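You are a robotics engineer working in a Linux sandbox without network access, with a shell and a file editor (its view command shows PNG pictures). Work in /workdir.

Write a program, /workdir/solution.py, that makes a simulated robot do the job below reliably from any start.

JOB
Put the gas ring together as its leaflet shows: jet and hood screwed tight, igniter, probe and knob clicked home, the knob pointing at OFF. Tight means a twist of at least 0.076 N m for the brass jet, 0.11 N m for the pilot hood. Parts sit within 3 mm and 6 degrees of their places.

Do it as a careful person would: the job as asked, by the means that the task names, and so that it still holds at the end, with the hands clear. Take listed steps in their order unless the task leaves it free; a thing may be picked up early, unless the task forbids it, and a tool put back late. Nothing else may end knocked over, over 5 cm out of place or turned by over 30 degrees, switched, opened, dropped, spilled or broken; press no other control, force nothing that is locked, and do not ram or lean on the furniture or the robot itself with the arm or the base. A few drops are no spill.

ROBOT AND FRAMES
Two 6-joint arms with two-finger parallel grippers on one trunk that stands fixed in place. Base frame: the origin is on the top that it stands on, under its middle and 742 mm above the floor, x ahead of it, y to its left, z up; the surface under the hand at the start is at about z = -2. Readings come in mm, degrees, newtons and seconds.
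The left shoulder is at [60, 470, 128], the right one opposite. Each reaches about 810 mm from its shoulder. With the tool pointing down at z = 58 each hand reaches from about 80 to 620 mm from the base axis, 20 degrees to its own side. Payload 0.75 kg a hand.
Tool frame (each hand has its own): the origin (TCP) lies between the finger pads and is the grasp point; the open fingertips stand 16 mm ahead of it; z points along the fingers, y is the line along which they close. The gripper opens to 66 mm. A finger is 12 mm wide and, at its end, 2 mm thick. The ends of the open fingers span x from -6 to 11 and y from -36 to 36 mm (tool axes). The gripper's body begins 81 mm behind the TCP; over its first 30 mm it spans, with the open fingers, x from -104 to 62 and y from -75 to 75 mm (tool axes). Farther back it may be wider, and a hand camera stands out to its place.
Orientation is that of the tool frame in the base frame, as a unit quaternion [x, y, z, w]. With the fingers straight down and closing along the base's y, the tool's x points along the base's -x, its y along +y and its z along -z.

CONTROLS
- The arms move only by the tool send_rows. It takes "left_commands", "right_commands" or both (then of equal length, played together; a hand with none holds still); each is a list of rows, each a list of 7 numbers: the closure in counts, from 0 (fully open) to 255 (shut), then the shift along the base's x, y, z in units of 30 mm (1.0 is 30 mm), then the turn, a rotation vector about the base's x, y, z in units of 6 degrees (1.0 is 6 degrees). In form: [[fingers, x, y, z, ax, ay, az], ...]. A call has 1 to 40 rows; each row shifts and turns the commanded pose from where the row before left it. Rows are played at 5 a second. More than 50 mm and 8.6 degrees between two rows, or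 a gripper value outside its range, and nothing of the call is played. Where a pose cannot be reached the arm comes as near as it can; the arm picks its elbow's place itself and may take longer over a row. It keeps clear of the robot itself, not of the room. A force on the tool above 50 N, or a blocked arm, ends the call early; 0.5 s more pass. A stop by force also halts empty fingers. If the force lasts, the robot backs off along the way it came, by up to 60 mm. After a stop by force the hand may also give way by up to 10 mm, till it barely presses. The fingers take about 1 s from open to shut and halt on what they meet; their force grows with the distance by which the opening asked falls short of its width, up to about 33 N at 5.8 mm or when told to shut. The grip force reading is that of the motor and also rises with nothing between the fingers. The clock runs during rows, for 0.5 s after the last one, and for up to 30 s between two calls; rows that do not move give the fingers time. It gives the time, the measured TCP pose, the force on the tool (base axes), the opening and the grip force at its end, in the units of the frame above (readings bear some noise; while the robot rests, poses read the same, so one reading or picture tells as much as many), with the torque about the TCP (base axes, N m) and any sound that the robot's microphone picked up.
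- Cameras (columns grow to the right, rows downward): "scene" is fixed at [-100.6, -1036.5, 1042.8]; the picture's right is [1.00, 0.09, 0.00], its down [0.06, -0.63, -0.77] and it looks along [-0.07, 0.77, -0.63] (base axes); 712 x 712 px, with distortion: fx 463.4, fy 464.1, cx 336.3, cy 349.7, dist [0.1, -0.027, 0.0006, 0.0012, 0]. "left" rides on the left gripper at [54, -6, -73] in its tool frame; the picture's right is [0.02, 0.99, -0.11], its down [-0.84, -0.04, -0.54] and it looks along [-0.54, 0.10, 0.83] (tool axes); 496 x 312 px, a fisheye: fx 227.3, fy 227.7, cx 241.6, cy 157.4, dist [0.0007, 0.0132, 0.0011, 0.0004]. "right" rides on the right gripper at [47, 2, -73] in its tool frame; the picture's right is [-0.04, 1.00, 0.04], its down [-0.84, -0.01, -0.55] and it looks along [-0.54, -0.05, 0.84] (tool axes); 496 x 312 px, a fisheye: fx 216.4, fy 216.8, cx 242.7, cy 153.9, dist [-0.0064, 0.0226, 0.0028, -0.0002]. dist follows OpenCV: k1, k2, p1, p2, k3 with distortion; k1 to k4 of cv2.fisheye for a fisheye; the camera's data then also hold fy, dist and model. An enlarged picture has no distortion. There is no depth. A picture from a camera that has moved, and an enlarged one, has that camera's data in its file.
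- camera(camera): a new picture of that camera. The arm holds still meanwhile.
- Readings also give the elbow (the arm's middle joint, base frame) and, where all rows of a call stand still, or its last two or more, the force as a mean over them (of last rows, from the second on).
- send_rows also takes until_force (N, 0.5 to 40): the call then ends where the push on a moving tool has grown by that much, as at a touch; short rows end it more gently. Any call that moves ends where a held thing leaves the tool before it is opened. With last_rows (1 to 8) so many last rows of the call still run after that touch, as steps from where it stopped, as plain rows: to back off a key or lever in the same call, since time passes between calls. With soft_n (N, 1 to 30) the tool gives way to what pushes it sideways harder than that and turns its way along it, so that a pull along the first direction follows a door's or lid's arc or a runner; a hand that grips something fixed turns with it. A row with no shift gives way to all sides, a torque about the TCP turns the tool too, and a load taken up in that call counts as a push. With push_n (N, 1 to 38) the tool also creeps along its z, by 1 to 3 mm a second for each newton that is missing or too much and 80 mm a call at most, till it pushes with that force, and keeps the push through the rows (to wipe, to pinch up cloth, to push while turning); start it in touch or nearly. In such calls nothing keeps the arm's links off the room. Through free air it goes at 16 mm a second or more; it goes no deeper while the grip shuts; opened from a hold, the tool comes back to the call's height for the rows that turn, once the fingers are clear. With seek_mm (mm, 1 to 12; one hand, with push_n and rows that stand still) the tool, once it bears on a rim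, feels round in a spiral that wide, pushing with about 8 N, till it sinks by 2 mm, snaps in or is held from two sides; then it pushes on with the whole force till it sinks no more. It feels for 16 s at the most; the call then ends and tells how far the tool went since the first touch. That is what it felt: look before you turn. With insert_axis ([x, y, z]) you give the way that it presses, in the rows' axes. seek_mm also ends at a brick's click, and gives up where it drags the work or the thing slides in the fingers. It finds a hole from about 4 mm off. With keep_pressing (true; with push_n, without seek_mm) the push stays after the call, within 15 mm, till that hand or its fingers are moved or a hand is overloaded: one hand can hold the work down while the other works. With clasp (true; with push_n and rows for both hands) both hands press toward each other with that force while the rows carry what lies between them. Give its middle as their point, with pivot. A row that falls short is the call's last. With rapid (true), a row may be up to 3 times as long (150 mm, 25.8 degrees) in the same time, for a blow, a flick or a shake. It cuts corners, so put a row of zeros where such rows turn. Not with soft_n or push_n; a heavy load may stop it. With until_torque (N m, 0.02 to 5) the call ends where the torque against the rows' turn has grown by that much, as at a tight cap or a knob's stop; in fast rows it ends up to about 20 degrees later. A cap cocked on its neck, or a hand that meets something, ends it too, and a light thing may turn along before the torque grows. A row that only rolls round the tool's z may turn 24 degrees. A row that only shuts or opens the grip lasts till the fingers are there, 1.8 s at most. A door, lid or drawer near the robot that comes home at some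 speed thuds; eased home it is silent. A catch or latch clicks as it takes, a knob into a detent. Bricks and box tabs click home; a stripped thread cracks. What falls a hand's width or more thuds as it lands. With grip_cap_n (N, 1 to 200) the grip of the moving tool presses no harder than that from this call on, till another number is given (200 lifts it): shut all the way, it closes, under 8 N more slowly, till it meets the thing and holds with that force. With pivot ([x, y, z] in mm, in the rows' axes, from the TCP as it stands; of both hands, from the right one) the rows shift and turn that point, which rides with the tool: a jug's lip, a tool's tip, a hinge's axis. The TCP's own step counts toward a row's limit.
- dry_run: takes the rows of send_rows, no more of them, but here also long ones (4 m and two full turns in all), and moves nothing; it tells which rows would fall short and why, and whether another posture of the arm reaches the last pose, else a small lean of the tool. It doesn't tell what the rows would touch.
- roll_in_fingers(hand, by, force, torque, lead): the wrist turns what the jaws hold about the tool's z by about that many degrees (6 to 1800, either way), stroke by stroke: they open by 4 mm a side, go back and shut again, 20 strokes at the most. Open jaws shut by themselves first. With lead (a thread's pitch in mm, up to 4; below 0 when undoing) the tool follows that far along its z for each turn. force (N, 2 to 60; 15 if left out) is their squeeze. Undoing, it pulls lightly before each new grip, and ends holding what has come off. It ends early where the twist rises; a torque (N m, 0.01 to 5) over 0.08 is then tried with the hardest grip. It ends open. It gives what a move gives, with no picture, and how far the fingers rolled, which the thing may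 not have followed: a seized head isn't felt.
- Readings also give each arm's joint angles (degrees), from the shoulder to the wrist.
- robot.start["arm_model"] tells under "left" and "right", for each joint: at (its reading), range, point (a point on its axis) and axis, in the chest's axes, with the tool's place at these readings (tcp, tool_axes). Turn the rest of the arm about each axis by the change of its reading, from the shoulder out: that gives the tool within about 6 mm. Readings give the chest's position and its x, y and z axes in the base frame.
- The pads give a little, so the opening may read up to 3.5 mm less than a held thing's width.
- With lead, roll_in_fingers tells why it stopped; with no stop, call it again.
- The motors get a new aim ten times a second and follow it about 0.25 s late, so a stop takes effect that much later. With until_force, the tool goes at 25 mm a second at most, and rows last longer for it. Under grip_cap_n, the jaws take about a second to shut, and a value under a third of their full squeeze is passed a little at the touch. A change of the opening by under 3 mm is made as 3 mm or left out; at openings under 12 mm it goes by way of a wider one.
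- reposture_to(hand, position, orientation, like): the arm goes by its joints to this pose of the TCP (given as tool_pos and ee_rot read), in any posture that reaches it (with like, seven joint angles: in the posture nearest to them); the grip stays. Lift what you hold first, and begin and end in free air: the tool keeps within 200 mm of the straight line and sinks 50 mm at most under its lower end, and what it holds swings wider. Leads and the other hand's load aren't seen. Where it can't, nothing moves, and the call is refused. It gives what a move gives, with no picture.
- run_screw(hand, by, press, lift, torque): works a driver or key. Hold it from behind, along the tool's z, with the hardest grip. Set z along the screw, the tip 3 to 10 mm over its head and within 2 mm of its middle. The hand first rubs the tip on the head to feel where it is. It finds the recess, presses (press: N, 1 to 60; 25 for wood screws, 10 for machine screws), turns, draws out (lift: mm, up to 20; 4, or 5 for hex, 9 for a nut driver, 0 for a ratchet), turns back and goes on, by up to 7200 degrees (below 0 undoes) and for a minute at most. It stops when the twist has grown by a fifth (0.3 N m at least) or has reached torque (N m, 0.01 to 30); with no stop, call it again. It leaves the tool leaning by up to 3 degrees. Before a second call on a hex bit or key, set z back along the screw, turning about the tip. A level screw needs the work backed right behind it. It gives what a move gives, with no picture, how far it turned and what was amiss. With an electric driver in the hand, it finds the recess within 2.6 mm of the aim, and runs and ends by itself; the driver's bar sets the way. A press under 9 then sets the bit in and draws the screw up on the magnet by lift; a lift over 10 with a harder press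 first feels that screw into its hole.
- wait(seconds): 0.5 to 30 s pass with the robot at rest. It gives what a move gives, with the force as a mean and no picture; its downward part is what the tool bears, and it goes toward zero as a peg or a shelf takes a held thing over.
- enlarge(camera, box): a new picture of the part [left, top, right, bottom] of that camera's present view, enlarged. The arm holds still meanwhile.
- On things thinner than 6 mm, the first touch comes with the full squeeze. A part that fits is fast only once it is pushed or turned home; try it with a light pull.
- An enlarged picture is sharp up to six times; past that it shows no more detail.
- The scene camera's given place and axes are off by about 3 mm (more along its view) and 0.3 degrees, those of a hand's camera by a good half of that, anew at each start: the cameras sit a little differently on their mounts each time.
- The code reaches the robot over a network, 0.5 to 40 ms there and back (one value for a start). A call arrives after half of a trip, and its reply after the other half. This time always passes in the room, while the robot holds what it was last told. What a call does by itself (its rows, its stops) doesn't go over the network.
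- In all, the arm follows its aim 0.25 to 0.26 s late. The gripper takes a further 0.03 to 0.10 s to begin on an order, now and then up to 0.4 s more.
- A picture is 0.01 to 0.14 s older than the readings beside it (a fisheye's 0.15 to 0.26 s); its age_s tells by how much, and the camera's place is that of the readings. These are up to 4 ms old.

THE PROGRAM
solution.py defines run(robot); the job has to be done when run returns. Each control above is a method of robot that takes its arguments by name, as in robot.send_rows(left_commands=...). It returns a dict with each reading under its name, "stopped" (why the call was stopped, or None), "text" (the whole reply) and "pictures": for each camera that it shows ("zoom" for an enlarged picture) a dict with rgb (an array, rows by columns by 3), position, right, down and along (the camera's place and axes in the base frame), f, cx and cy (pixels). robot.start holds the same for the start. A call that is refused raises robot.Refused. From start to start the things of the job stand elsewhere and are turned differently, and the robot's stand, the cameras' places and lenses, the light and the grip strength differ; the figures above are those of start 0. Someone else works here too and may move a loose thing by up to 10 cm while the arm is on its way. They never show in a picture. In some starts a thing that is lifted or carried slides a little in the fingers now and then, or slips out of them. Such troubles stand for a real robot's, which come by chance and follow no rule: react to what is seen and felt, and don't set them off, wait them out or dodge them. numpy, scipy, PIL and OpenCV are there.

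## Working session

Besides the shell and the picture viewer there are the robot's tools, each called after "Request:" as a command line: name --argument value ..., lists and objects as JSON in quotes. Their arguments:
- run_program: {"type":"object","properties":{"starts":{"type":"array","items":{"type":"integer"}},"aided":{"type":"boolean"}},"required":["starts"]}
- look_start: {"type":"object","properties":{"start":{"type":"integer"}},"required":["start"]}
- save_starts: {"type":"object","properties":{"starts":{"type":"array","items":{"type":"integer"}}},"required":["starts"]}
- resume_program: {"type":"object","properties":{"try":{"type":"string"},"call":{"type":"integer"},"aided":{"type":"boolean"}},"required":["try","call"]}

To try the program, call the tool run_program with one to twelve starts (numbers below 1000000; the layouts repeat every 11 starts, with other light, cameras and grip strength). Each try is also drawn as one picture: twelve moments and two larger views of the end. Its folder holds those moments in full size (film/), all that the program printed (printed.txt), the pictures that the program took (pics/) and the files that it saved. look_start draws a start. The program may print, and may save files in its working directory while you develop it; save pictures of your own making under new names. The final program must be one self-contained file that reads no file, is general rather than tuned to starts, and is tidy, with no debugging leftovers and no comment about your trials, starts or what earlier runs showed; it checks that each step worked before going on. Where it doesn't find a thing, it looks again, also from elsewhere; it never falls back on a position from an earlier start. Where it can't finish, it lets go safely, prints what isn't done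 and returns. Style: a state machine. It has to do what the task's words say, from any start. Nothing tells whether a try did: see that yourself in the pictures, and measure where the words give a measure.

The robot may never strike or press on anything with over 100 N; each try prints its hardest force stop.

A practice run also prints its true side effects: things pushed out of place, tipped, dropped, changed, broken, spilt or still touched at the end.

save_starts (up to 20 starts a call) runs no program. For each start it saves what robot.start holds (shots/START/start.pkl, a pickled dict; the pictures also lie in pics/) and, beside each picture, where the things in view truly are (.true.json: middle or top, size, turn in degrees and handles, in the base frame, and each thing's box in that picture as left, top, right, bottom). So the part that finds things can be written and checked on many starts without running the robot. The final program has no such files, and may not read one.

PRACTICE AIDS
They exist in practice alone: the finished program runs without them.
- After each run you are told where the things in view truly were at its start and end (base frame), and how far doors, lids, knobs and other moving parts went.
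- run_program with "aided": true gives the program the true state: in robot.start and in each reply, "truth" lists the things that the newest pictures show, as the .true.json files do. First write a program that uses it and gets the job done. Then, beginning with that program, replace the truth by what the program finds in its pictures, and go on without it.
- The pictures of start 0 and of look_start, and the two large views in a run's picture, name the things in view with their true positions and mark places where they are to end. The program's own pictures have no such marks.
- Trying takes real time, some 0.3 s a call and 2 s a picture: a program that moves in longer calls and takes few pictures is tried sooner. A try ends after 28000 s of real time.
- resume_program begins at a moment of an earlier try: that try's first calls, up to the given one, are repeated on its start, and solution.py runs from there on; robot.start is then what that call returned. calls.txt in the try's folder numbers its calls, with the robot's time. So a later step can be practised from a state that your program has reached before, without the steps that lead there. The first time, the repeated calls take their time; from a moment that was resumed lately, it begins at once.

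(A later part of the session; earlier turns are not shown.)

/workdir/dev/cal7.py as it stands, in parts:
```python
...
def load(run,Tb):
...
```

```bash
mkdir -p /workdir/src && cd /workdir && cat > src/a_geom.py <<'EOF'
"""Assemble the gas ring with two soft arms.

The program is a state machine (class Job).  It rests on four layers:
models of the parts, edge-based vision that fits these models to pictures,
arms that calibrate themselves against the gas ring's body, and a planner
that picks grasps and paths on a height map of the table.
Lengths are in mm, angles in radians unless a name says otherwise.
"""
import itertools

import cv2
import numpy as np
from numpy.linalg import inv, norm
from scipy.optimize import least_squares
from scipy.spatial import ConvexHull
from scipy.spatial.transform import Rotation

DEG = np.pi / 180
UP = np.array([0.0, 0.0, 1.0])


class Trouble(Exception):
    """A step did not work out."""


# ---------------------------------------------------------------- geometry

def turn(axis, angle):
    """Poses (4 x 4) turned about axis 0, 1 or 2; angle may be an array."""
    T = np.zeros(np.shape(angle) + (4, 4)) + np.eye(4)
    i, j = (axis + 1) % 3, (axis + 2) % 3
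    T[..., i, i] = T[..., j, j] = np.cos(angle)
    T[..., j, i] = np.sin(angle)
    T[..., i, j] = -T[..., j, i]
    return T


def rx(degrees):
    return turn(0, np.multiply(degrees, DEG))


def ry(degrees):
    return turn(1, np.multiply(degrees, DEG))


def rz(degrees):
    return turn(2, np.multiply(degrees, DEG))


def shift(x=0.0, y=0.0, z=0.0):
    T = np.eye(4)
    T[:3, 3] = x, y, z
    return T


def exp(x):
    """The pose for a shift and a rotation vector."""
    T = shift(*x[:3])
    T[:3, :3] = cv2.Rodrigues(np.array(x[3:], float))[0]
    return T


def log(T):
    return np.r_[T[:3, 3], Rotation.from_matrix(T[:3, :3]).as_rotvec()]


def apply(T, points):
    """Points (n x 3) carried by one pose or by a stack of poses."""
    return np.asarray(points) @ np.swapaxes(T[..., :3, :3], -1, -2) + T[..., None, :3, 3]


def angle_deg(a, b):
    return np.arccos(np.clip(np.sum(a * b, -1), -1, 1)) / DEG


DOWN = ry(180)

# -------------------------------------------------------------- kinematics

UPPER_ARM = (60.0, 0.0, 300.0)
FOREARM = 300.0
HAND = 199.72
LOWER_LIMITS = np.array([-170, -90, 30, -120, 20, -168]) * DEG
UPPER_LIMITS = np.array([170, 66, 165, 120, 122, 168]) * DEG


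def links(shoulder, q):
    """Elbow frame and tool pose for joint angles q (..., 6)."""
    q = np.moveaxis(np.asarray(q), -1, 0)
    elbow = shift(*shoulder) @ turn(2, q[0]) @ turn(1, q[1]) @ shift(*UPPER_ARM) @ turn(1, q[2] - np.pi / 2)
    wrist = elbow @ shift(FOREARM) @ turn(0, q[3]) @ turn(1, q[4]) @ turn(0, q[5])
    return elbow, wrist @ shift(HAND) @ ry(90)


def solve(shoulder, T):
    """Joint angles (elbow up) for tool poses; a pose out of reach gives a straight elbow."""
    w = T[..., :3, 3] - HAND * T[..., :3, 2] - shoulder
    a, b, d = norm(UPPER_ARM), FOREARM, norm(w, axis=-1)
    kink = np.arctan2(UPPER_ARM[0], UPPER_ARM[2])
    q0 = np.arctan2(w[..., 1], w[..., 0])
    q1 = np.arccos(w[..., 2] / d) - kink - np.arccos(np.clip((a * a + d * d - b * b) / (2 * a * d), -1, 1))
    q2 = kink + np.arccos(np.clip((d * d - a * a - b * b) / (2 * a * b), -1, 1))
    M = turn(1, np.pi / 2 - q1 - q2) @ turn(2, -q0) @ T @ ry(-90)
    return np.stack([q0, q1, q2, np.arctan2(M[..., 1, 0], -M[..., 2, 0]),
                     np.arccos(np.clip(M[..., 0, 0], -1, 1)), np.arctan2(M[..., 0, 1], M[..., 0, 2])], -1)


def jacobian(shoulder, q):
    """Shift and turn of the tool (base axes) for each joint."""
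    T = links(shoulder, q)[1]
    D = (links(shoulder, q + 1e-6 * np.eye(6))[1] - T) / 1e-6
    W = D[:, :3, :3] @ T[:3, :3].T
    return np.vstack([D[:, :3, 3].T, W[:, 2, 1], W[:, 0, 2], W[:, 1, 0]])
EOF
cat > dev/id3.py <<'EOF'
import sys,pickle; sys.path.insert(0,'/workdir/src')
from a_geom import *
np.set_printoptions(precision=3,suppress=True,linewidth=200)
for run in ('006_start0','006_start4'):
  for h in ('left','right'):
    d=pickle.load(open(f'/workdir/runs/{run}/{h}.pkl','rb'));sh=np.array([60,470 if h=='left' else -470,128.])
    sg=np.array([-1,1,1,-1,1,-1]) if h=='left' else np.ones(6)
    E=[];TAU=[];DQ=[];tags=[]
    for e in d['log']:
        if 'tag' not in e: continue
        r=e['r'];q=np.radians(np.array(r[h+'_joint angles'])[[0,1,3,4,5,6]])*sg;qc=solve(sh,e['cmd'])
        T=shift(*r[h+'_tool_pos']);T[:3,:3]=Rotation.from_quat(r[h+'_ee_rot']).as_matrix()
        q2=solve(sh,T);DQ.append((q2-q)/DEG)
        J=jacobian(sh,q);tau=J.T@np.r_[np.array(r[h+'_ft_force'])/1000,r[h+'_ft_torque']]
        E.append((qc-q2)/DEG);TAU.append(tau);tags.append(e['tag'])
    E=np.array(E);TAU=np.array(TAU);print(run,h,np.mean(DQ,0),np.std(DQ,0))
    if run=='006_start4' and h=='left':
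        for a,b in zip(E[:29],TAU[:29]): print(a,b)
    for name,m in (('tri',np.arange(len(E))<29),('pm',np.array([t[0]=='pm' for t in tags]))):
        out=[]
        for j in range(6):
            p=np.polyfit(E[m,j],TAU[m,j],1);out.append([p[0]/DEG,-p[1]/p[0],np.std(TAU[m,j]-np.polyval(p,E[m,j]))/abs(p[0])])
        print(name,'K',np.array(out).T[0],'zero',np.array(out).T[1],'noise deg',np.array(out).T[2])
EOF
python3 dev/id3.py
```

```text
006_start0 left [-0.001 -0.096  0.112 -0.    -0.048 -0.043] [0.042 0.047 0.057 0.061 0.063 0.067]
tri K [ -36.118  -70.766 -182.298  -31.002  -87.72    -3.418] zero [-0.119 -0.862 -0.43  -0.092 -0.08   0.078] noise deg [0.332 0.539 0.285 0.29  0.41  0.531]
pm K [ -45.598   -6.217 -203.362   -4.779  -44.026   -2.236] zero [-0.081  1.751 -0.85   0.248  0.11  -0.283] noise deg [ 0.432 10.275  0.423  1.868  1.971  1.059]
006_start0 right [ 0.003 -0.096  0.123 -0.01  -0.055  0.051] [0.036 0.053 0.077 0.069 0.076 0.072]
tri K [-37.629 -42.725 -74.493 -37.277  -6.379  -2.366] zero [-0.04  -0.817 -0.304  0.059  0.949 -0.336] noise deg [0.382 1.131 1.025 0.181 8.62  0.548]
pm K [ -18.81   -19.633 -115.612   -9.512  -49.755   -2.797] zero [-0.203 -0.331 -0.06   0.039 -0.072 -0.202] noise deg [0.651 2.695 0.851 0.739 1.578 0.744]
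006_start4 left [-0.004 -0.097  0.112  0.007 -0.05  -0.051] [0.04  0.048 0.055 0.065 0.062 0.064]
[-0.176 -1.304 -0.081  0.106 -0.047  0.033] [ 0.505 -0.078 -2.186  0.244 -1.239 -0.03 ]
[-0.202  0.086  0.128 -0.242  0.282 -0.009] [ 0.036 -1.146 -1.145  0.064 -0.338  0.012]
[ 0.062 -0.366 -0.15   0.016 -0.15   0.253] [ 0.128 -0.328  0.446  0.007  0.557 -0.027]
[ 0.234 -0.693 -0.235  0.156 -0.142  0.444] [ 0.362  0.01   0.018  0.095  0.201 -0.05 ]
[ 0.224 -0.884 -0.509  0.154 -0.31   0.486] [-0.111  0.876  2.34  -0.075  1.063 -0.016]
[ 0.162 -1.177 -0.639  0.001 -0.331  0.144] [-0.251  0.784  0.746 -0.219  0.258 -0.017]
[ 0.041 -1.426 -0.629  0.213 -0.435 -0.076] [-0.201  1.461  1.539 -0.105  0.462 -0.025]
[ 0.281 -1.651 -0.604 -0.024 -0.474  0.158] [0.144 1.35  1.012 0.036 0.131 0.002]
[ 0.229 -1.86  -0.659  0.173 -0.295  0.008] [ 0.098  1.265  0.51   0.006 -0.147  0.001]
[ 0.162 -1.886 -0.712  0.317 -0.204 -0.037] [-0.346  1.062  0.388 -0.266 -0.106 -0.029]
[ 0.347 -1.926 -0.741 -0.077 -0.335  0.173] [-0.286  1.732  1.11  -0.205  0.011  0.003]
[ 0.287 -1.977 -0.775  0.079 -0.233  0.132] [-0.151  1.629  1.005 -0.16  -0.005 -0.027]
[ 0.175 -1.961 -0.765  0.244 -0.243  0.145] [-0.173  1.614  1.205 -0.171  0.054 -0.018]
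[ 0.292 -2.072 -0.741  0.02  -0.384  0.354] [-0.309  1.583  1.108 -0.28   0.091 -0.026]
[ 0.143 -2.017 -0.754  0.137 -0.306  0.23 ] [-0.247  1.606  0.986 -0.177  0.025 -0.016]
[-0.092 -1.753 -0.445 -0.175 -0.032  0.007] [ 0.179  1.296  0.31   0.024 -0.704  0.014]
[-0.368 -1.407 -0.329  0.096  0.302 -0.224] [-0.025  0.194 -1.593  0.055 -1.218  0.04 ]
[-0.298 -1.236  0.043 -0.009  0.057 -0.077] [ 0.369 -0.42  -1.808  0.297 -1.232  0.028]
[-0.237 -0.943 -0.169 -0.073  0.432 -0.051] [ 0.223 -0.424 -1.618  0.143 -1.071 -0.001]
[-0.01  -0.698 -0.011 -0.266  0.268  0.164] [ 0.307 -0.493 -1.302  0.212 -0.861  0.018]
[-0.292 -0.399  0.057  0.061  0.197 -0.123] [ 0.264 -0.644 -0.967  0.212 -0.53   0.041]
[-0.161 -0.149  0.105 -0.124  0.142 -0.112] [ 0.155 -1.006 -1.4    0.175 -0.576  0.05 ]
[-0.21  -0.169  0.226 -0.276  0.029 -0.18 ] [ 0.011 -1.042 -1.044  0.089 -0.363  0.02 ]
[-0.204 -0.076  0.081 -0.162  0.102 -0.247] [ 0.176 -1.108 -0.969  0.182 -0.195  0.039]
[-0.116 -0.101 -0.065 -0.23   0.167 -0.238] [-0.109 -1.12  -0.677  0.049 -0.068  0.029]
[-0.154  0.101 -0.151 -0.301  0.361 -0.315] [ 0.04  -1.136 -1.17   0.103 -0.231  0.037]
[-0.109 -0.028 -0.001 -0.262  0.303 -0.331] [ 0.018 -0.769 -0.669  0.068 -0.165  0.041]
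[-0.175 -0.132  0.092 -0.202  0.284  0.006] [ 0.034 -1.12  -1.19   0.11  -0.425  0.052]
[ 0.003 -1.561  0.074  0.058 -0.266 -0.042] [ 0.185 -0.065 -2.736  0.019 -1.511 -0.017]
tri K [ -30.557  -73.915 -174.331  -23.997  -64.144   -5.542] zero [ 0.061 -0.874 -0.376  0.023 -0.294  0.069] noise deg [0.357 0.32  0.237 0.331 0.447 0.208]
pm K [ -57.476  -19.674 -218.179  -17.413  -58.216   -2.719] zero [-0.057 -0.192 -0.981  0.124  0.181 -0.039] noise deg [0.25  2.645 0.367 0.543 1.34  0.745]
006_start4 right [ 0.001 -0.107  0.126 -0.001 -0.058  0.048] [0.039 0.053 0.075 0.066 0.068 0.064]
tri K [ -55.808  -52.192 -136.832  -14.428  -46.534   -1.231] zero [ 0.025 -0.729 -0.252  0.113  0.149 -0.07 ] noise deg [0.24  0.857 0.502 0.699 1.174 1.211]
pm K [ -34.897  -22.485 -165.969   -9.946  -73.298   -2.006] zero [-0.239 -0.533 -0.052 -0.062 -0.126 -0.263] noise deg [0.36  2.241 0.52  0.89  1.054 1.052]
```

```bash
cd /workdir && sed -i 's/UPPER_ARM = (60.0, 0.0, 300.0)/UPPER_ARM = (59.55, 0.0, 300.0)/' src/a_geom.py && cat > dev/arm1.py <<'EOF'
import sys; sys.path.insert(0,'/workdir/src')
from a_geom import *
class Arm:
    def __init__(self, robot, side):
        self.robot, self.side = robot, side
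        start = robot.start
        self.shoulder = np.add(start['arm_model'][side]['point'][1], np.round(start['chest position']))
        self.offsets = np.zeros(6)
        self.slack = np.array([0.2, 0.95, 0.45, 0.18, 0.28, 0.18]) * DEG
        self.closure = 0.0
        self.log=[]
        self.note(start)
        self.resync()
    def resync(self):
        self.bias = np.array([0, -1.0, -0.5, 0, 0, 0]) * DEG
        self.aim = self.q + self.bias
    def note(self, reply):
        T = shift(*reply[self.side + '_tool_pos'])
        T[:3, :3] = Rotation.from_quat(reply[self.side + '_ee_rot']).as_matrix()
        self.q = solve(self.shoulder, T)
        self.width = reply[self.side + '_width']
        self.reply = reply
    @property
    def tool(self): return links(self.shoulder, self.q + self.offsets)[1]
    def joints(self,T): return solve(self.shoulder,T)-self.offsets
    def play(self, aims, **options):
        rows = []
        for aim in aims:
            A, B = links(self.shoulder, [self.aim, aim])[1]
            step = np.r_[(B - A)[:3, 3] / 30, log(B @ inv(A))[3:] / (6 * DEG)]
            n = int(max(norm(step[:3]) / 1.65, norm(step[3:]) / 1.42)) + 1
            rows += [[self.closure, *(step / n).tolist()]] * n
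            self.aim = aim
        for i in range(0, len(rows), 40):
            self.note(self.robot.send_rows(**{self.side + '_commands': rows[i:i + 40]}, **options))
            if self.reply['stopped']:
                print('STOP',self.reply['stopped']);self.resync();break
        self.log.append((self.aim.copy(),self.q.copy(),self.reply))
    def follow(self, path):
        aims, q, aim, heading = [], self.q, self.aim, np.zeros(6)
        before = self.q
        for goal in path:
            moving = abs(goal - q) > 0.03 * DEG
            heading = np.where(moving, np.sign(goal - q), heading)
            aim = np.where(moving, goal + self.bias + heading * self.slack, aim)
            q = np.where(moving, goal, q)
            aims.append(aim)
        self.play(aims)
        lag = self.aim - self.q
        moved = (abs(self.q - before) > 0.06 * DEG) & (heading != 0)
        gain = np.where(abs(self.q - before) > 3 * DEG, 1.0, 0.5)
        self.bias = np.clip(self.bias + moved * gain * (lag - heading * self.slack - self.bias), lag - self.slack, lag + self.slack)
    def go(self,T,step=7):
        q=self.joints(T);n=int(abs(q-self.q).max()/(step*DEG))+1
        self.follow(np.linspace(self.q,q,n+1)[1:])
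EOF
cat > solution.py <<'EOF'
import sys; sys.path.insert(0,'/workdir/dev')
from arm1 import *
import pickle
np.set_printoptions(precision=2,suppress=True,linewidth=200)
def run(robot):
    L=Arm(robot,'left');R=Arm(robot,'right')
    rng=np.random.default_rng(0)
    R.go(shift(300,-350,250)@DOWN)
    for i in range(8):
        T=shift(rng.uniform(150,350),rng.uniform(60,250),150)@rz(rng.uniform(-120,30))@ry(-30*(i%2))@DOWN
        L.go(T);E=[]
        for k in range(6):
            e=log(L.tool@inv(T));E.append(norm((L.tool-T)[:2,3]));L.follow([L.joints(T)])
        e0=(L.tool-T)[:3,3]
        L.follow(L.joints(np.array([shift(z=-z)@T for z in (5,10,15)])))
        e1=(L.tool-T)[:3,3]
        L.follow(L.joints(np.array([shift(z=-z)@T for z in (20,25)])))
        print(np.array(E),e0,e1,(L.tool-T)[:3,3])
    L.closure=255
    for p in ((120,350),(350,10)):
        T=shift(*p,150)@rz(-60)@DOWN;L.go(T);T[2,3]=50;L.go(T,3);L.go(T)
        A=links(L.shoulder,L.aim)[1]
        for z in range(10,120,8):
            L.play([solve(L.shoulder,shift(z=-z)@A)]*2);r=L.reply
            tau=jacobian(L.shoulder,L.q).T@np.r_[np.array(r['left_ft_force'])/1000,r['left_ft_torque']]
            print(z,L.tool[:3,3],(L.aim-L.q)/DEG,r['left_ft_force'],tau)
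            if r['stopped'] or abs(r['left_ft_force'][2])>35: break
        T[2,3]=150;L.go(T)
    pickle.dump(L.log,open('log.pkl','wb'))
EOF
```

```text
(no output)
```

Request:
run_program --starts '[0]'

```text
start 0: the program ran to its end; ended at 121 s after 106 calls; force stops 0; side effects: none; picture: runs/008_start0/film.png
truly, at the start (base frame, mm): gas ring body middle [250.0, 175.0, 25.0], turned -174.0 degrees; air collar middle [467.0, 501.0, 17.0], turned -120.0 degrees; burner dish middle [293.0, 440.0, 10.0], turned 9.0 degrees; burner cross middle [438.0, 374.0, 20.0], turned -86.0 degrees; burner head middle [425.0, 232.0, 7.0], turned 129.0 degrees; burner head middle [564.0, 435.0, 7.0], turned 26.0 degrees; burner head middle [127.0, -34.0, 7.0], turned -96.0 degrees; burner head middle [445.0, 92.0, 7.0], turned -91.0 degrees; pan support middle [343.0, -123.0, 49.0], turned -74.0 degrees; pan support middle [388.0, -110.0, 49.0], turned -74.0 degrees; pan support middle [433.0, -97.0, 49.0], turned -74.0 degrees; pan support middle [477.0, -84.0, 49.0], turned -74.0 degrees; brass jet middle [214.0, -37.0, 6.0], turned 117.0 degrees; pilot hood middle [456.0, 181.0, 5.0], turned -119.0 degrees; spark igniter middle [401.0, -210.0, 33.0], turned -13.0 degrees; flame probe middle [464.0, -195.0, 33.0], turned -4.0 degrees
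truly, at the end (base frame, mm): gas ring body middle [250.0, 175.0, 25.0], turned -174.0 degrees; air collar middle [467.0, 501.0, 17.0], turned -120.0 degrees; burner dish middle [293.0, 440.0, 10.0], turned 9.0 degrees; burner cross middle [438.0, 374.0, 20.0], turned -86.0 degrees; burner head middle [425.0, 232.0, 7.0], turned 129.0 degrees; burner head middle [127.0, -34.0, 7.0], turned -96.0 degrees; burner head middle [445.0, 92.0, 7.0], turned -91.0 degrees; pan support middle [343.0, -123.0, 49.0], turned -74.0 degrees; pan support middle [388.0, -110.0, 49.0], turned -74.0 degrees; pan support middle [433.0, -97.0, 49.0], turned -74.0 degrees; pan support middle [477.0, -84.0, 49.0], turned -74.0 degrees; brass jet middle [214.0, -37.0, 6.0], turned 117.0 degrees; pilot hood middle [456.0, 181.0, 5.0], turned -119.0 degrees; spark igniter middle [401.0, -210.0, 33.0], turned -13.0 degrees; flame probe middle [464.0, -195.0, 33.0], turned -4.0 degrees; parts rack middle [419.0, -133.0, 12.0], turned -74.0 degrees
 -1.   -0.55  0.28 -0.06]
50 [120.7 349.7  48.5] [  0.31  10.52   5.22  -0.2  -15.96   0.45] [-0.7, -1.2, 5.3] [-0.09 -0.57 -1.45 -0.25  0.02 -0.07]
58 [120.7 349.7  48.5] [  0.31  12.93   5.98  -0.23 -19.12   0.49] [-0.7, -0.4, 4.2] [-0.03 -0.33 -0.87 -0.2   0.2  -0.08]
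66 [120.7 349.7  48.5] [  0.31  15.51   6.67  -0.26 -22.39   0.53] [-0.9, -0.6, 4.9] [-0.13 -0.46 -1.11 -0.21  0.16 -0.01]
74 [120.7 349.7  48.5] [  0.31  18.26   7.28  -0.31 -25.76   0.58] [-0.9, -0.5, 4.3] [-0.09 -0.36 -0.91 -0.22  0.19 -0.05]
82 [120.7 349.7  48.5] [  0.31  21.18   7.82  -0.36 -29.22   0.64] [-0.2, -1.6, 4.4] [-0.05 -0.48 -1.41 -0.21 -0.08 -0.07]
90 [120.7 349.7  48.5] [  0.31  24.26   8.28  -0.44 -32.75   0.73] [-1.0, -1.4, 4.9] [-0.14 -0.53 -1.37 -0.31  0.   -0.07]
98 [120.7 349.8  48.5] [  0.29  27.5    8.63  -0.54 -36.34   0.82] [-0.9, -1.5, 4.8] [-0.19 -0.54 -1.41 -0.27 -0.04 -0.01]
106 [120.7 349.8  48.5] [  0.29  30.84   8.91  -0.7  -39.96   0.98] [-1.0, -0.9, 4.9] [-0.12 -0.46 -1.18 -0.27  0.13 -0.05]
114 [120.7 349.8  48.5] [  0.29  34.28   9.09  -0.94 -43.58   1.24] [-1.1, -2.5, 5.8] [-0.23 -0.71 -1.93 -0.41 -0.18 -0.05]
10 [355.    2.5  58.9] [ -0.19   6.74   7.38  -0.25 -15.33  -0.09] [-1.4, 3.5, 1.5] [ 0.36 -0.37  0.67  0.13  0.94  0.02]
18 [355.6   1.7  53.6] [ -0.24   7.29   6.9   -0.15 -15.08  -0.15] [3.0, -2.5, 4.4] [ 0.66 -2.47 -2.03  0.2  -0.53  0.01]
26 [355.2   2.4  46.9] [ -0.24   7.96   5.92  -0.15 -14.78  -0.15] [2.8, -2.4, 3.3] [ 0.58 -1.89 -1.69  0.2  -0.51  0.02]
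34 [354.8   2.5  37.6] [ -0.19   8.45   4.77  -0.21 -14.01  -0.18] [2.4, -3.2, 4.3] [ 0.21 -2.5  -2.12  0.04 -0.6  -0.03]
42 [354.    3.   30.4] [ -0.15   9.08   3.76  -0.21 -13.63  -0.13] [2.4, -3.9, 4.4] [-0.06 -2.65 -2.34  0.   -0.73  0.03]
50 [353.7   3.3  23.1] [ -0.14   9.59   2.93  -0.22 -13.32  -0.12] [2.5, -3.0, 3.3] [ 0.25 -1.99 -1.82  0.13 -0.57  0.04]
58 [353.2   2.6  15.4] [ -0.06   9.89   2.41  -0.22 -13.1   -0.03] [1.6, -2.2, 2.8] [ 0.1  -1.64 -1.39  0.03 -0.36 -0.  ]
66 [353.6   2.1  12.4] [ -0.06  10.45   2.34  -0.22 -13.58  -0.03] [4.3, -4.3, 15.8] [ 0.76 -8.94 -5.9   0.25 -0.85 -0.01]
74 [353.6   2.2  12.5] [ -0.08  11.74   1.48  -0.18 -13.6    0.03] [-1.2, 0.9, 22.1] [ -0.29 -11.41  -5.55  -0.07   0.68  -0.01]
82 [353.7   2.3  12.4] [ -0.12  12.83   0.97  -0.13 -14.03  -0.01] [-4.9, 9.6, 30.9] [  0.58 -14.99  -5.32   0.12   2.62  -0.05]
90 [353.7   2.3  12.4] [ -0.12  13.81   0.68  -0.13 -14.71  -0.01] [-8.3, 14.9, 39.8] [  0.53 -18.87  -5.86   0.21   4.09  -0.04]
```

```bash
cd /workdir && head -16 runs/008_start0/printed.txt; python3 -c "
import pickle,numpy as np
L=pickle.load(open('runs/008_start0/log.pkl','rb'))
import re
for i,(a,q,r) in enumerate(L):
    ex=[l for l in r['text'].split('\n') if not re.match('(time|left_|right_|chest)',l)]
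    if ex: print(i,ex)
"|cut -c1-330 | head -20
```

```text
[1.74 0.17 1.04 0.7  1.16 0.26] [-0.09  0.04 -2.2 ] [  0.61   0.94 -14.5 ] [ -1.29  -0.36 -25.  ]
[1.22 0.43 1.52 1.54 0.3  0.41] [-1.01 -0.02  1.9 ] [  1.29  -1.42 -16.6 ] [ -0.41   0.28 -24.9 ]
[1.4  0.97 0.13 1.91 1.97 1.21] [1.07 0.4  1.6 ] [  0.37  -1.2  -14.3 ] [  0.47  -0.1  -25.5 ]
[1.39 0.11 0.73 0.31 0.99 0.52] [ 0.89 -1.31  0.1 ] [  0.79  -0.01 -15.8 ] [ -0.11  -0.51 -25.  ]
[4.   1.08 1.33 1.12 1.95 2.12] [-0.68  0.02 -0.9 ] [  2.52   0.02 -13.4 ] [ -1.58  -0.38 -24.  ]
[2.35 1.74 2.43 1.2  1.29 1.39] [-1.43  0.8  -0.1 ] [  2.27  -0.9  -15.8 ] [  0.37   1.8  -24.4 ]
[0.86 1.24 1.58 0.24 0.46 0.46] [-0.04  2.19  0.2 ] [ -1.24  -1.01 -14.9 ] [  1.16   1.09 -26.2 ]
[1.38 0.96 1.12 0.46 1.12 1.76] [-0.76 -1.02 -1.7 ] [ -0.06   0.28 -15.9 ] [  0.94   0.48 -27.7 ]
10 [120.7 349.7  48.7] [ 0.31  1.04  0.6  -0.12 -1.85  0.34] [-0.3, -1.0, 5.0] [-0.06 -0.55 -1.39 -0.16  0.   -0.04]
18 [120.7 349.7  48.5] [ 0.31  2.59  1.6  -0.13 -4.41  0.35] [-0.9, -0.9, 3.9] [-0.13 -0.36 -0.96 -0.26  0.1  -0.03]
26 [120.7 349.7  48.5] [ 0.31  4.32  2.59 -0.15 -7.13  0.37] [-0.9, -1.4, 4.2] [-0.13 -0.37 -1.14 -0.29  0.07 -0.06]
34 [120.7 349.7  48.5] [ 0.31  6.22  3.52 -0.16 -9.96  0.4 ] [-1.0, -1.5, 5.5] [-0.18 -0.61 -1.56 -0.31 -0.01 -0.03]
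42 [120.7 349.7  48.5] [  0.31   8.28   4.4   -0.18 -12.9    0.42] [-2.6, -0.8, 5.3] [-0.3  -0.46 -1.   -0.55  0.28 -0.06]
50 [120.7 349.7  48.5] [  0.31  10.52   5.22  -0.2  -15.96   0.45] [-0.7, -1.2, 5.3] [-0.09 -0.57 -1.45 -0.25  0.02 -0.07]
58 [120.7 349.7  48.5] [  0.31  12.93   5.98  -0.23 -19.12   0.49] [-0.7, -0.4, 4.2] [-0.03 -0.33 -0.87 -0.2   0.2  -0.08]
66 [120.7 349.7  48.5] [  0.31  15.51   6.67  -0.26 -22.39   0.53] [-0.9, -0.6, 4.9] [-0.13 -0.46 -1.11 -0.21  0.16 -0.01]
0 ["left joints allow a turn about the tool's z of: [120.0, -230.0]"]
1 ["left joints allow a turn about the tool's z of: [120.0, -230.0]"]
2 ["left joints allow a turn about the tool's z of: [120.0, -230.0]"]
3 ["left joints allow a turn about the tool's z of: [120.0, -230.0]"]
4 ["left joints allow a turn about the tool's z of: [120.0, -230.0]"]
5 ["left joints allow a turn about the tool's z of: [120.0, -230.0]"]
6 ["left joints allow a turn about the tool's z of: [120.0, -230.0]"]
7 ["left joints allow a turn about the tool's z of: [120.0, -230.0]"]
8 ["left joints allow a turn about the tool's z of: [120.0, -230.0]"]
9 ["left joints allow a turn about the tool's z of: [290.0, -60.0]"]
10 ["left joints allow a turn about the tool's z of: [290.0, -60.0]"]
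11 ["left joints allow a turn about the tool's z of: [290.0, -60.0]"]
12 ["left joints allow a turn about the tool's z of: [290.0, -60.0]"]
13 ["left joints allow a turn about the tool's z of: [290.0, -60.0]"]
14 ["left joints allow a turn about the tool's z of: [290.0, -60.0]"]
15 ["left joints allow a turn about the tool's z of: [290.0, -60.0]"]
16 ["left joints allow a turn about the tool's z of: [290.0, -50.0]"]
17 ["left joints allow a turn about the tool's z of: [290.0, -50.0]"]
18 ["left joints allow a turn about the tool's z of: [180.0, -160.0]"]
19 ["left joints allow a turn about the tool's z of: [180.0, -160.0]"]
```

```bash
cd /workdir && python3 -c "
import pickle,numpy as np
np.set_printoptions(precision=2,suppress=True,linewidth=200,formatter={'float':'{:5.2f}'.format})
L=pickle.load(open('runs/008_start0/log.pkl','rb'))
A=np.degrees([a for a,q,r in L]);Q=np.degrees([q for a,q,r in L])
for i in list(range(18,27))+list(range(36,54)):
    print(i,np.clip(A[i]-A[i-1],-9,9),np.clip(Q[i]-Q[i-1],-9,9),A[i]-Q[i],L[i][2]['time'])
"
```

```text
18 [ 9.00  7.02 -9.00 -9.00 -0.80  9.00] [ 9.00  7.08 -9.00 -9.00 -0.66  9.00] [ 0.41 -0.28 -0.89 -0.61 -0.17  0.53] 28.2
19 [ 0.41 -2.07 -0.16 -0.96 -0.14  0.48] [ 0.55 -0.25 -0.04 -0.96 -0.18  0.70] [ 0.27 -2.10 -1.00 -0.61 -0.14  0.31] 29.0
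20 [-0.47  1.94 -0.12  0.00  0.58 -0.47] [-0.07  0.05 -0.25 -0.16  0.24  0.08] [-0.13 -0.20 -0.87 -0.44  0.20 -0.24] 29.7
21 [-0.07  0.04  0.97  0.36 -0.66 -0.31] [-0.38  0.20  0.09  0.23 -0.43 -0.55] [ 0.17 -0.37  0.01 -0.31 -0.04 -0.00] 30.4
22 [ 0.55 -1.98  0.04 -0.39  0.67  0.48] [ 0.22 -0.38  0.20 -0.29  0.41 -0.07] [ 0.50 -1.97 -0.15 -0.41  0.22  0.54] 31.1
23 [ 0.08  2.01 -0.98  0.47 -0.65  0.31] [ 0.38  0.29  0.01  0.03 -0.55  0.74] [ 0.21 -0.25 -1.14  0.04  0.12  0.11] 31.8
24 [-0.55 -1.94 -0.17  0.20  0.74 -0.58] [-0.25  0.09 -0.68  0.44  1.00 -0.36] [-0.10 -2.28 -0.63 -0.20 -0.13 -0.10] 32.5
25 [-0.05  2.55  3.17 -0.48 -3.71 -0.07] [-0.03  0.58  2.47 -0.41 -3.71 -0.17] [-0.12 -0.31  0.08 -0.27 -0.12 -0.00] 33.6
26 [ 0.00  0.68  1.33  0.45 -1.64  0.41] [ 0.08  1.00  1.05  0.08 -1.32  0.31] [-0.20 -0.63  0.36  0.10 -0.44  0.09] 34.6
36 [-9.00  9.00 -9.00  9.00  9.00 -9.00] [-9.00  9.00 -9.00  9.00  9.00 -9.00] [-0.26 -0.31 -1.34  0.37  0.11 -0.49] 49.7
37 [-0.08 -2.27 -0.05  0.58 -1.62 -0.24] [-0.26 -0.34 -0.21  0.85 -1.14 -0.44] [-0.08 -2.24 -1.17  0.10 -0.37 -0.29] 50.4
38 [ 0.49  0.00  0.98 -0.50  0.60  0.46] [ 0.11 -0.15  0.47 -0.29  0.05  0.02] [ 0.30 -2.09 -0.66 -0.11  0.18  0.15] 51.3
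39 [ 0.07  1.87 -1.05  0.00  0.00  0.18] [ 0.27  0.01 -0.51 -0.19  0.07  0.29] [ 0.10 -0.23 -1.21  0.09  0.11  0.04] 52.0
40 [-0.50  0.11  1.00  0.37 -0.53 -0.41] [-0.13  0.26 -0.01  0.25 -0.30 -0.15] [-0.28 -0.38 -0.19  0.21 -0.13 -0.23] 52.9
41 [-0.08 -1.97  0.22 -0.38  0.69  0.38] [-0.37  0.22 -0.14  0.06  0.74 -0.15] [ 0.02 -2.57  0.17 -0.24 -0.19  0.30] 53.6
42 [ 0.55 -0.36  0.36 -0.10 -0.81  0.18] [ 0.25 -0.06  0.04 -0.16 -0.00  0.26] [ 0.31 -2.87  0.48 -0.18 -0.99  0.22] 54.3
43 [ 0.04  1.94  2.65  0.39 -3.17 -0.40] [ 0.27 -0.07  2.52  0.11 -3.41 -0.20] [ 0.08 -0.86  0.60  0.10 -0.75  0.02] 55.4
44 [-0.51  0.42  1.56 -0.39 -1.50  0.42] [-0.39  0.09  1.90 -0.11 -1.76  0.20] [-0.04 -0.53  0.26 -0.18 -0.49  0.24] 56.3
45 [-9.00 -9.00  9.00  9.00 -9.00 -2.62] [-9.00 -9.00  9.00  9.00 -9.00 -2.30] [-0.62 -2.14  0.82  0.32 -0.52 -0.08] 58.8
46 [-0.50  2.19  0.39  0.17  0.66  0.00] [-0.76  0.47  0.85  0.26 -0.05 -0.07] [-0.36 -0.42  0.36  0.22  0.19 -0.01] 59.5
47 [ 0.53 -1.99 -1.13 -0.41  0.15  0.36] [-0.10 -0.69  0.09  0.08  0.05 -0.11] [ 0.27 -1.72 -0.86 -0.27  0.30  0.46] 60.3
48 [ 0.36  2.16 -0.55 -0.17  0.10  0.18] [ 0.61  0.70 -0.51 -0.33  0.23  0.38] [ 0.03 -0.27 -0.89 -0.11  0.18  0.25] 61.0
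49 [-0.52 -1.99 -0.04  0.44 -0.62 -0.46] [-0.06 -0.63 -0.26 -0.06 -0.33  0.12] [-0.43 -1.63 -0.66  0.38 -0.11 -0.33] 61.9
50 [-0.18  2.12  1.01  0.21  0.66 -0.33] [-0.68  0.72  0.40  0.63  0.18 -0.97] [ 0.07 -0.22 -0.05 -0.03  0.37  0.31] 62.6
51 [ 0.65 -2.03 -0.99 -0.57  0.03  0.68] [ 0.02 -0.52  0.06 -0.04  0.22 -0.18] [ 0.70 -1.73 -1.09 -0.56  0.19  1.17] 63.3
52 [ 0.48  3.26  2.89  1.28 -3.81 -1.45] [ 1.22  2.03  1.68  0.36 -3.60  0.26] [-0.03 -0.49  0.13  0.36 -0.03 -0.54] 64.4
53 [-0.77  0.69  1.74  1.58 -1.90 -2.79] [-0.62  0.20  1.69  1.42 -1.36 -2.90] [-0.19 -0.00  0.17  0.52 -0.57 -0.43] 65.3
```

```bash
cd /workdir && cat > solution.py <<'EOF'
import sys; sys.path.insert(0,'/workdir/dev')
from arm1 import *
import pickle
np.set_printoptions(precision=2,suppress=True,linewidth=200,formatter={'float':'{:5.2f}'.format})
def run(robot):
    L=Arm(robot,'left');R=Arm(robot,'right')
    R.go(shift(300,-350,250)@DOWN)
    T=shift(260,170,200)@rz(-40)@DOWN;L.go(T);out={}
    def rows(tag,rs):
        L.note(robot.send_rows(left_commands=[[0.,*map(float,np.r_[np.array(r[:3])/30,np.array(r[3:] or (0,0,0))/6])] for r in rs]))
        out.setdefault(tag,[]).append(np.r_[(L.tool-T)[:3,3],log(L.tool@inv(T))[3:]/DEG,(L.q-L.joints(T))/DEG])
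    print(robot.dry_run(left_commands=[[0,0,0,0,0,0,0]]))
    print(robot.dry_run(left_commands=[[0,0,0,0,0,0,0],[0,20,0,0,0,0,0],[0,-20,0,0,0,0,0]]))
    for i in range(4): rows('zero',[(0,0,0)])
    for i in range(10): rows('tiny',[(0.01,0,0)])
    for i in range(30): rows('down1',[(0,0,-1)])
    for i in range(8): rows('updown',[(0,0,15)]*2+[(0,0,-5)]*6)
    for i in range(8): rows('updown2',[(0,0,15)]*2+[(0,0,-5)]*6+[(0,0,0)]*3)
    for i in range(4): rows('many',[(0,0,15),(0,0,-15)]*15+[(0,0,15)]*2+[(0,0,-5)]*6)
    for i in range(10): rows('tiny2',[(0,0,-0.2)])
    for k,v in out.items():
        print(k);print(np.array(v))
EOF
```

```text
(no output)
```

Request:
run_program --starts '[0]'

```text
start 0: the program ran to its end; ended at 115 s after 78 calls; force stops 0; side effects: none; picture: runs/009_start0/film.png
truly, at the start (base frame, mm): gas ring body middle [250.0, 175.0, 25.0], turned -174.0 degrees; air collar middle [467.0, 501.0, 17.0], turned -120.0 degrees; burner dish middle [293.0, 440.0, 10.0], turned 9.0 degrees; burner cross middle [438.0, 374.0, 20.0], turned -86.0 degrees; burner head middle [425.0, 232.0, 7.0], turned 129.0 degrees; burner head middle [564.0, 435.0, 7.0], turned 26.0 degrees; burner head middle [127.0, -34.0, 7.0], turned -96.0 degrees; burner head middle [445.0, 92.0, 7.0], turned -91.0 degrees; pan support middle [343.0, -123.0, 49.0], turned -74.0 degrees; pan support middle [388.0, -110.0, 49.0], turned -74.0 degrees; pan support middle [433.0, -97.0, 49.0], turned -74.0 degrees; pan support middle [477.0, -84.0, 49.0], turned -74.0 degrees; brass jet middle [214.0, -37.0, 6.0], turned 117.0 degrees; pilot hood middle [456.0, 181.0, 5.0], turned -119.0 degrees; spark igniter middle [401.0, -210.0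, 33.0], turned -13.0 degrees; flame probe middle [464.0, -195.0, 33.0], turned -4.0 degrees
truly, at the end (base frame, mm): gas ring body middle [250.0, 175.0, 25.0], turned -174.0 degrees; air collar middle [467.0, 501.0, 17.0], turned -120.0 degrees; burner dish middle [293.0, 440.0, 10.0], turned 9.0 degrees; burner cross middle [438.0, 374.0, 20.0], turned -86.0 degrees; burner head middle [425.0, 232.0, 7.0], turned 129.0 degrees; burner head middle [564.0, 435.0, 7.0], turned 26.0 degrees; burner head middle [127.0, -34.0, 7.0], turned -96.0 degrees; burner head middle [445.0, 92.0, 7.0], turned -91.0 degrees; pan support middle [343.0, -123.0, 49.0], turned -74.0 degrees; pan support middle [388.0, -110.0, 49.0], turned -74.0 degrees; pan support middle [433.0, -97.0, 49.0], turned -74.0 degrees; pan support middle [477.0, -84.0, 49.0], turned -74.0 degrees; brass jet middle [214.0, -37.0, 6.0], turned 117.0 degrees; pilot hood middle [456.0, 181.0, 5.0], turned -119.0 degrees; spark igniter middle [401.0, -210.0, 33.0], turned -13.0 degrees; flame probe middle [464.0, -195.0, 33.0], turned -4.0 degrees
-0.24  0.19  4.55  0.09 -5.25  0.35]
 [-1.30 -0.20 -25.10 -0.37 -0.35 -0.60 -0.24  0.20  4.60  0.09 -5.30  0.35]
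 [-1.60  0.50 -27.00 -0.33 -0.24 -0.60 -0.18  0.19  4.98  0.02 -5.58  0.42]]
updown
[[-1.20  0.00 -24.50 -0.67 -0.49 -0.60 -0.18 -0.04  4.78  0.04 -5.56  0.42]
 [-2.30  0.70 -26.50 -0.48 -0.31 -0.60 -0.24 -0.03  5.15 -0.01 -5.69  0.36]
 [-1.80 -0.10 -24.90 -0.67 -0.49 -0.60 -0.27 -0.08  4.90  0.04 -5.65  0.33]
 [-2.20  0.80 -25.70 -0.44 -0.21 -0.60 -0.18 -0.01  4.97 -0.08 -5.44  0.44]
 [-1.80  0.20 -25.50 -0.63 -0.38 -0.60 -0.20 -0.04  4.97 -0.03 -5.66  0.40]
 [-2.30  1.00 -26.20 -0.44 -0.21 -0.60 -0.18 -0.03  5.09 -0.08 -5.54  0.44]
 [-2.20  0.80 -25.80 -0.48 -0.31 -0.60 -0.22 -0.06  5.05 -0.01 -5.56  0.39]
 [-1.90  0.20 -25.10 -0.67 -0.49 -0.49 -0.26 -0.13  4.99  0.04 -5.70  0.23]]
updown2
[[-1.80  0.40 -24.90 -0.67 -0.49 -0.60 -0.22 -0.15  4.99  0.04 -5.66  0.37]
 [-2.20 -0.30 -24.00 -0.67 -0.49 -0.60 -0.34 -0.11  4.77  0.04 -5.48  0.26]
 [-1.40 -0.00 -23.90 -0.67 -0.49 -0.49 -0.21 -0.08  4.71  0.04 -5.45  0.28]
 [-2.00  0.90 -26.40 -0.63 -0.38 -0.49 -0.17 -0.14  5.26 -0.03 -5.86  0.33]
 [-2.40  1.00 -25.40 -0.48 -0.31 -0.60 -0.23 -0.13  5.05 -0.01 -5.50  0.38]
 [-1.40 -0.40 -24.90 -0.92 -0.52 -0.60 -0.18 -0.13  4.97 -0.08 -5.89  0.44]
 [-1.60 -0.70 -23.70 -0.92 -0.52 -0.60 -0.23 -0.15  4.75 -0.08 -5.66  0.39]
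 [-1.10 -0.50 -22.90 -0.77 -0.45 -0.49 -0.16 -0.05  4.48 -0.06 -5.32  0.35]]
many
[[-1.20 -0.30 -23.70 -0.81 -0.56 -0.49 -0.19 -0.13  4.73  0.01 -5.59  0.30]
 [-2.40  0.20 -24.50 -0.63 -0.38 -0.60 -0.28 -0.14  4.89 -0.03 -5.49  0.32]
 [-2.00  0.00 -24.20 -0.67 -0.49 -0.60 -0.29 -0.13  4.83  0.04 -5.52  0.31]
 [-2.20  0.40 -22.40 -0.81 -0.56 -0.60 -0.26 -0.38  4.78  0.01 -5.38  0.34]]
tiny2
[[-2.20  0.10 -22.80 -0.96 -0.63 -0.60 -0.28 -0.42  4.91 -0.01 -5.63  0.33]
 [-2.50  0.40 -23.70 -0.81 -0.56 -0.60 -0.30 -0.37  5.01  0.01 -5.63  0.30]
 [-2.50  0.40 -23.70 -0.81 -0.56 -0.60 -0.30 -0.37  5.01  0.01 -5.63  0.30]
 [-2.50  0.40 -23.70 -0.81 -0.56 -0.60 -0.30 -0.37  5.01  0.01 -5.63  0.30]
 [-2.50  0.40 -23.70 -0.81 -0.56 -0.60 -0.30 -0.37  5.01  0.01 -5.63  0.30]
 [-2.50  0.10 -24.00 -0.96 -0.63 -0.60 -0.32 -0.41  5.13 -0.01 -5.86  0.29]
 [-2.50  0.10 -24.00 -0.96 -0.63 -0.60 -0.32 -0.41  5.13 -0.01 -5.86  0.29]
 [-2.50  0.20 -24.50 -0.96 -0.63 -0.60 -0.31 -0.41  5.23 -0.01 -5.96  0.30]
 [-2.50  0.20 -24.80 -0.96 -0.63 -0.60 -0.31 -0.40  5.27 -0.01 -6.02  0.30]
 [-2.90  0.60 -26.10 -0.92 -0.52 -0.60 -0.29 -0.40  5.52 -0.08 -6.18  0.33]]
```

```bash
cd /workdir && head -66 runs/009_start0/printed.txt | cut -c1-900
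```

```text
{'stopped': None, 'text': 'every row is in reach', 'every row is in reach': '', 'pictures': {}}
{'stopped': None, 'text': 'left hand would fall short: row 2, 3 (row 2: the arm is stretched; short by 343.0 mm and 0.0 degrees; another posture of the arm reaches the last pose)', 'left hand would fall short': 'row 2, 3 (row 2: the arm is stretched; short by 343.0 mm and 0.0 degrees; another posture of the arm reaches the last pose)', 'pictures': {}}
zero
[[ 2.20 -0.80 -2.00  0.04  0.11 -0.24  0.26  0.45 -0.16 -0.07 -0.20  0.50]
 [ 2.20 -0.80 -2.00  0.04  0.11 -0.24  0.26  0.45 -0.16 -0.07 -0.20  0.50]
 [ 2.20 -0.80 -2.00  0.04  0.11 -0.24  0.26  0.45 -0.16 -0.07 -0.20  0.50]
 [ 2.20 -0.80 -2.00  0.04  0.11 -0.24  0.26  0.45 -0.16 -0.07 -0.20  0.50]]
tiny
[[ 2.20 -0.80 -2.00  0.04  0.11 -0.24  0.26  0.45 -0.16 -0.07 -0.20  0.50]
 [ 2.20 -0.80 -2.00  0.04  0.11 -0.24  0.26  0.45 -0.16 -0.07 -0.20  0.50]
 [ 2.20 -0.80 -2.00  0.04  0.11 -0.24  0.26  0.45 -0.16 -0.07 -0.20  0.50]
 [ 2.20 -0.80 -2.00  0.04  0.11 -0.24  0.26  0.45 -0.16 -0.07 -0.20  0.50]
 [ 2.20 -0.80 -2.00  0.04  0.11 -0.24  0.26  0.45 -0.16 -0.07 -0.20  0.50]
 [ 2.10 -0.80 -1.90  0.04  0.11 -0.24  0.24  0.44 -0.17 -0.07 -0.18  0.49]
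 [ 2.10 -0.80 -1.90  0.04  0.11 -0.24  0.24  0.44 -0.17 -0.07 -0.18  0.49]
 [ 2.10 -0.80 -1.90  0.04  0.11 -0.24  0.24  0.44 -0.17 -0.07 -0.18  0.49]
 [ 2.10 -0.80 -1.90  0.04  0.11 -0.24  0.24  0.44 -0.17 -0.07 -0.18  0.49]
 [ 2.10 -0.80 -1.90  0.04  0.11 -0.24  0.24  0.44 -0.17 -0.07 -0.18  0.49]]
down1
[[ 1.00 -0.60 -2.10  0.04  0.11 -0.35  0.12  0.30  0.04 -0.07 -0.25  0.47]
 [ 0.60 -1.30 -2.50  0.00  0.00 -0.39 -0.04  0.31  0.10 -0.00 -0.41  0.35]
 [ 0.60 -0.90 -4.10 -0.00  0.00 -0.39  0.00  0.28  0.45 -0.00 -0.73  0.39]
 [ 0.60 -0.90 -4.20  0.00  0.00 -0.39  0.00  0.28  0.47 -0.00 -0.75  0.39]
 [ 0.30 -0.90 -6.00  0.00  0.00 -0.50 -0.04  0.29  0.80 -0.00 -1.09  0.46]
 [ 0.10 -0.60 -7.30  0.04  0.11 -0.50 -0.00  0.31  1.03 -0.07 -1.24  0.50]
 [-0.20 -1.10 -7.80  0.00  0.00 -0.50 -0.12  0.31  1.13 -0.00 -1.43  0.37]
 [-0.50 -0.80 -8.80  0.04  0.11 -0.60 -0.10  0.31  1.32 -0.07 -1.53  0.51]
 [-1.20 -0.30 -10.00  0.04  0.11 -0.60 -0.15  0.19  1.69 -0.07 -1.79  0.46]
 [-0.90 -0.70 -10.10  0.00  0.00 -0.60 -0.18  0.22  1.67 -0.00 -1.89  0.42]
 [-0.50 -0.40 -11.30  0.00  0.00 -0.60 -0.10  0.25  1.87 -0.00 -2.12  0.50]
 [-0.30 -0.80 -11.60 -0.04 -0.11 -0.60 -0.15  0.28  1.89  0.07 -2.26  0.45]
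 [-0.50 -0.80 -12.60 -0.04 -0.11 -0.60 -0.17  0.28  2.08  0.07 -2.46  0.42]
 [-0.90 -0.20 -14.30  0.00  0.00 -0.60 -0.14  0.25  2.45 -0.00 -2.70  0.47]
 [-1.40  0.10 -16.30  0.04  0.11 -0.60 -0.14  0.27  2.81 -0.07 -2.99  0.47]
 [-1.00 -0.30 -16.80 -0.15 -0.07 -0.60 -0.14  0.22  2.97 -0.03 -3.35  0.46]
 [-1.00 -0.30 -16.80 -0.15 -0.07 -0.60 -0.14  0.22  2.97 -0.03 -3.35  0.46]
 [-1.00 -0.40 -17.70 -0.15 -0.07 -0.60 -0.15  0.26  3.09 -0.03 -3.51  0.45]
 [-1.30 -0.10 -18.80 -0.04 -0.11 -0.60 -0.22  0.26  3.31  0.07 -3.66  0.37]
 [-1.40  0.00 -20.10 -0.19 -0.18 -0.60 -0.21  0.17  3.67  0.04 -4.09  0.39]
 [-1.00 -0.20 -20.70 -0.29 -0.14 -0.60 -0.12  0.21  3.73 -0.05 -4.26  0.49]
 [-1.10  0.10 -21.20 -0.15 -0.07 -0.60 -0.12  0.28  3.75 -0.03 -4.19  0.48]
 [-1.70  0.70 -22.50  0.00  0.00 -0.60 -0.16  0.26  4.01 -0.00 -4.28  0.44]
 [-1.50  0.30 -22.90 -0.15 -0.07 -0.60 -0.16  0.26  4.10 -0.03 -4.52  0.45]
 [-1.50 -0.00 -23.30 -0.29 -0.14 -0.60 -0.17  0.21  4.23 -0.05 -4.77  0.44]
 [-1.30 -0.10 -23.50 -0.33 -0.24 -0.60 -0.19  0.19  4.29  0.02 -4.90  0.41]
 [-1.30 -0.20 -24.30 -0.33 -0.24 -0.60 -0.20  0.24  4.40  0.02 -5.05  0.40]
 [-1.30 -0.20 -24.80 -0.37 -0.35 -0.60 -0.24  0.19  4.55  0.09 -5.25  0.35]
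 [-1.30 -0.20 -25.10 -0.37 -0.35 -0.60 -0.24  0.20  4.60  0.09 -5.30  0.35]
 [-1.60  0.50 -27.00 -0.33 -0.24 -0.60 -0.18  0.19  4.98  0.02 -5.58  0.42]]
updown
[[-1.20  0.00 -24.50 -0.67 -0.49 -0.60 -0.18 -0.04  4.78  0.04 -5.56  0.42]
 [-2.30  0.70 -26.50 -0.48 -0.31 -0.60 -0.24 -0.03  5.15 -0.01 -5.69  0.36]
 [-1.80 -0.10 -24.90 -0.67 -0.49 -0.60 -0.27 -0.08  4.90  0.04 -5.65  0.33]
 [-2.20  0.80 -25.70 -0.44 -0.21 -0.60 -0.18 -0.01  4.97 -0.08 -5.44  0.44]
 [-1.80  0.20 -25.50 -0.63 -0.38 -0.60 -0.20 -0.04  4.97 -0.03 -5.66  0.40]
 [-2.30  1.00 -26.20 -0.44 -0.21 -0.60 -0.18 -0.03  5.09 -0.08 -5.54  0.44]
 [-2.20  0.80 -25.80 -0.48 -0.31 -0.60 -0.22 -0.06  5.05 -0.01 -5.56  0.39]
 [-1.90  0.20 -25.10 -0.67 -0.49 -0.49 -0.26 -0.13  4.99  0.04 -5.70  0.23]]
updown2
[[-1.80  0.40 -24.90 -0.67 -0.49 -0.60 -0.22 -0.15  4.99  0.04 -5.66  0.37]
 [-2.20 -0.30 -24.00 -0.67 -0.49 -0.60 -0.34 -0.11  4.77  0.04 -5.48  0.26]
 [-1.40 -0.00 -23.90 -0.67 -0.49 -0.49 -0.21 -0.08  4.71  0.04 -5.45  0.28]
 [-2.00  0.90 -26.40 -0.63 -0.38 -0.49 -0.17 -0.14  5.26 -0.03 -5.86  0.33]
 [-2.40  1.00 -25.40 -0.48 -0.31 -0.60 -0.23 -0.13  5.05 -0.01 -5.50  0.38]
 [-1.40 -0.40 -24.90 -0.92 -0.52 -0.60 -0.18 -0.13  4.97 -0.08 -5.89  0.44]
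 [-1.60 -0.70 -23.70 -0.92 -0.52 -0.60 -0.23 -0.15  4.75 -0.08 -5.66  0.39]
```

```bash
cd /workdir && cat > solution.py <<'EOF'
import sys; sys.path.insert(0,'/workdir/dev')
from arm1 import *
import pickle
np.set_printoptions(precision=2,suppress=True,linewidth=250,formatter={'float':'{:4.1f}'.format})
def run(robot):
    L=Arm(robot,'left');R=Arm(robot,'right')
    R.go(shift(300,-350,250)@DOWN)
    T=shift(260,170,100)@rz(-40)@DOWN;L.go(T)
    I=np.eye(6)*DEG
    def rd():
        e=rz(-L.joints(T)[0]/DEG)[:3,:3]@(L.tool-T)[:3,3];return e
    for j,step,n in ((0,.05,18),(3,.05,18),(4,.05,22),(2,.07,22),(1,.1,28)):
        for sg in (1,-1):
            E=[]
            for i in range(n):
                L.play([L.aim+sg*step*I[j]]);E.append(rd())
            E=np.array(E);print('joint',j,sg,'other',E.std(0));print(E[:,{0:1,3:1,4:0,2:2,1:2}[j]])
    L.play([L.aim+.3*I[1]])
    for n in (1,5):
        E=[]
        for i in range(10):
            L.play(np.linspace(L.aim,L.aim+(-1)**i*1.3*I[1],n+1)[1:]);E.append(rd())
        print('cross',n);print(np.array(E).T)
EOF
```

```text
(no output)
```

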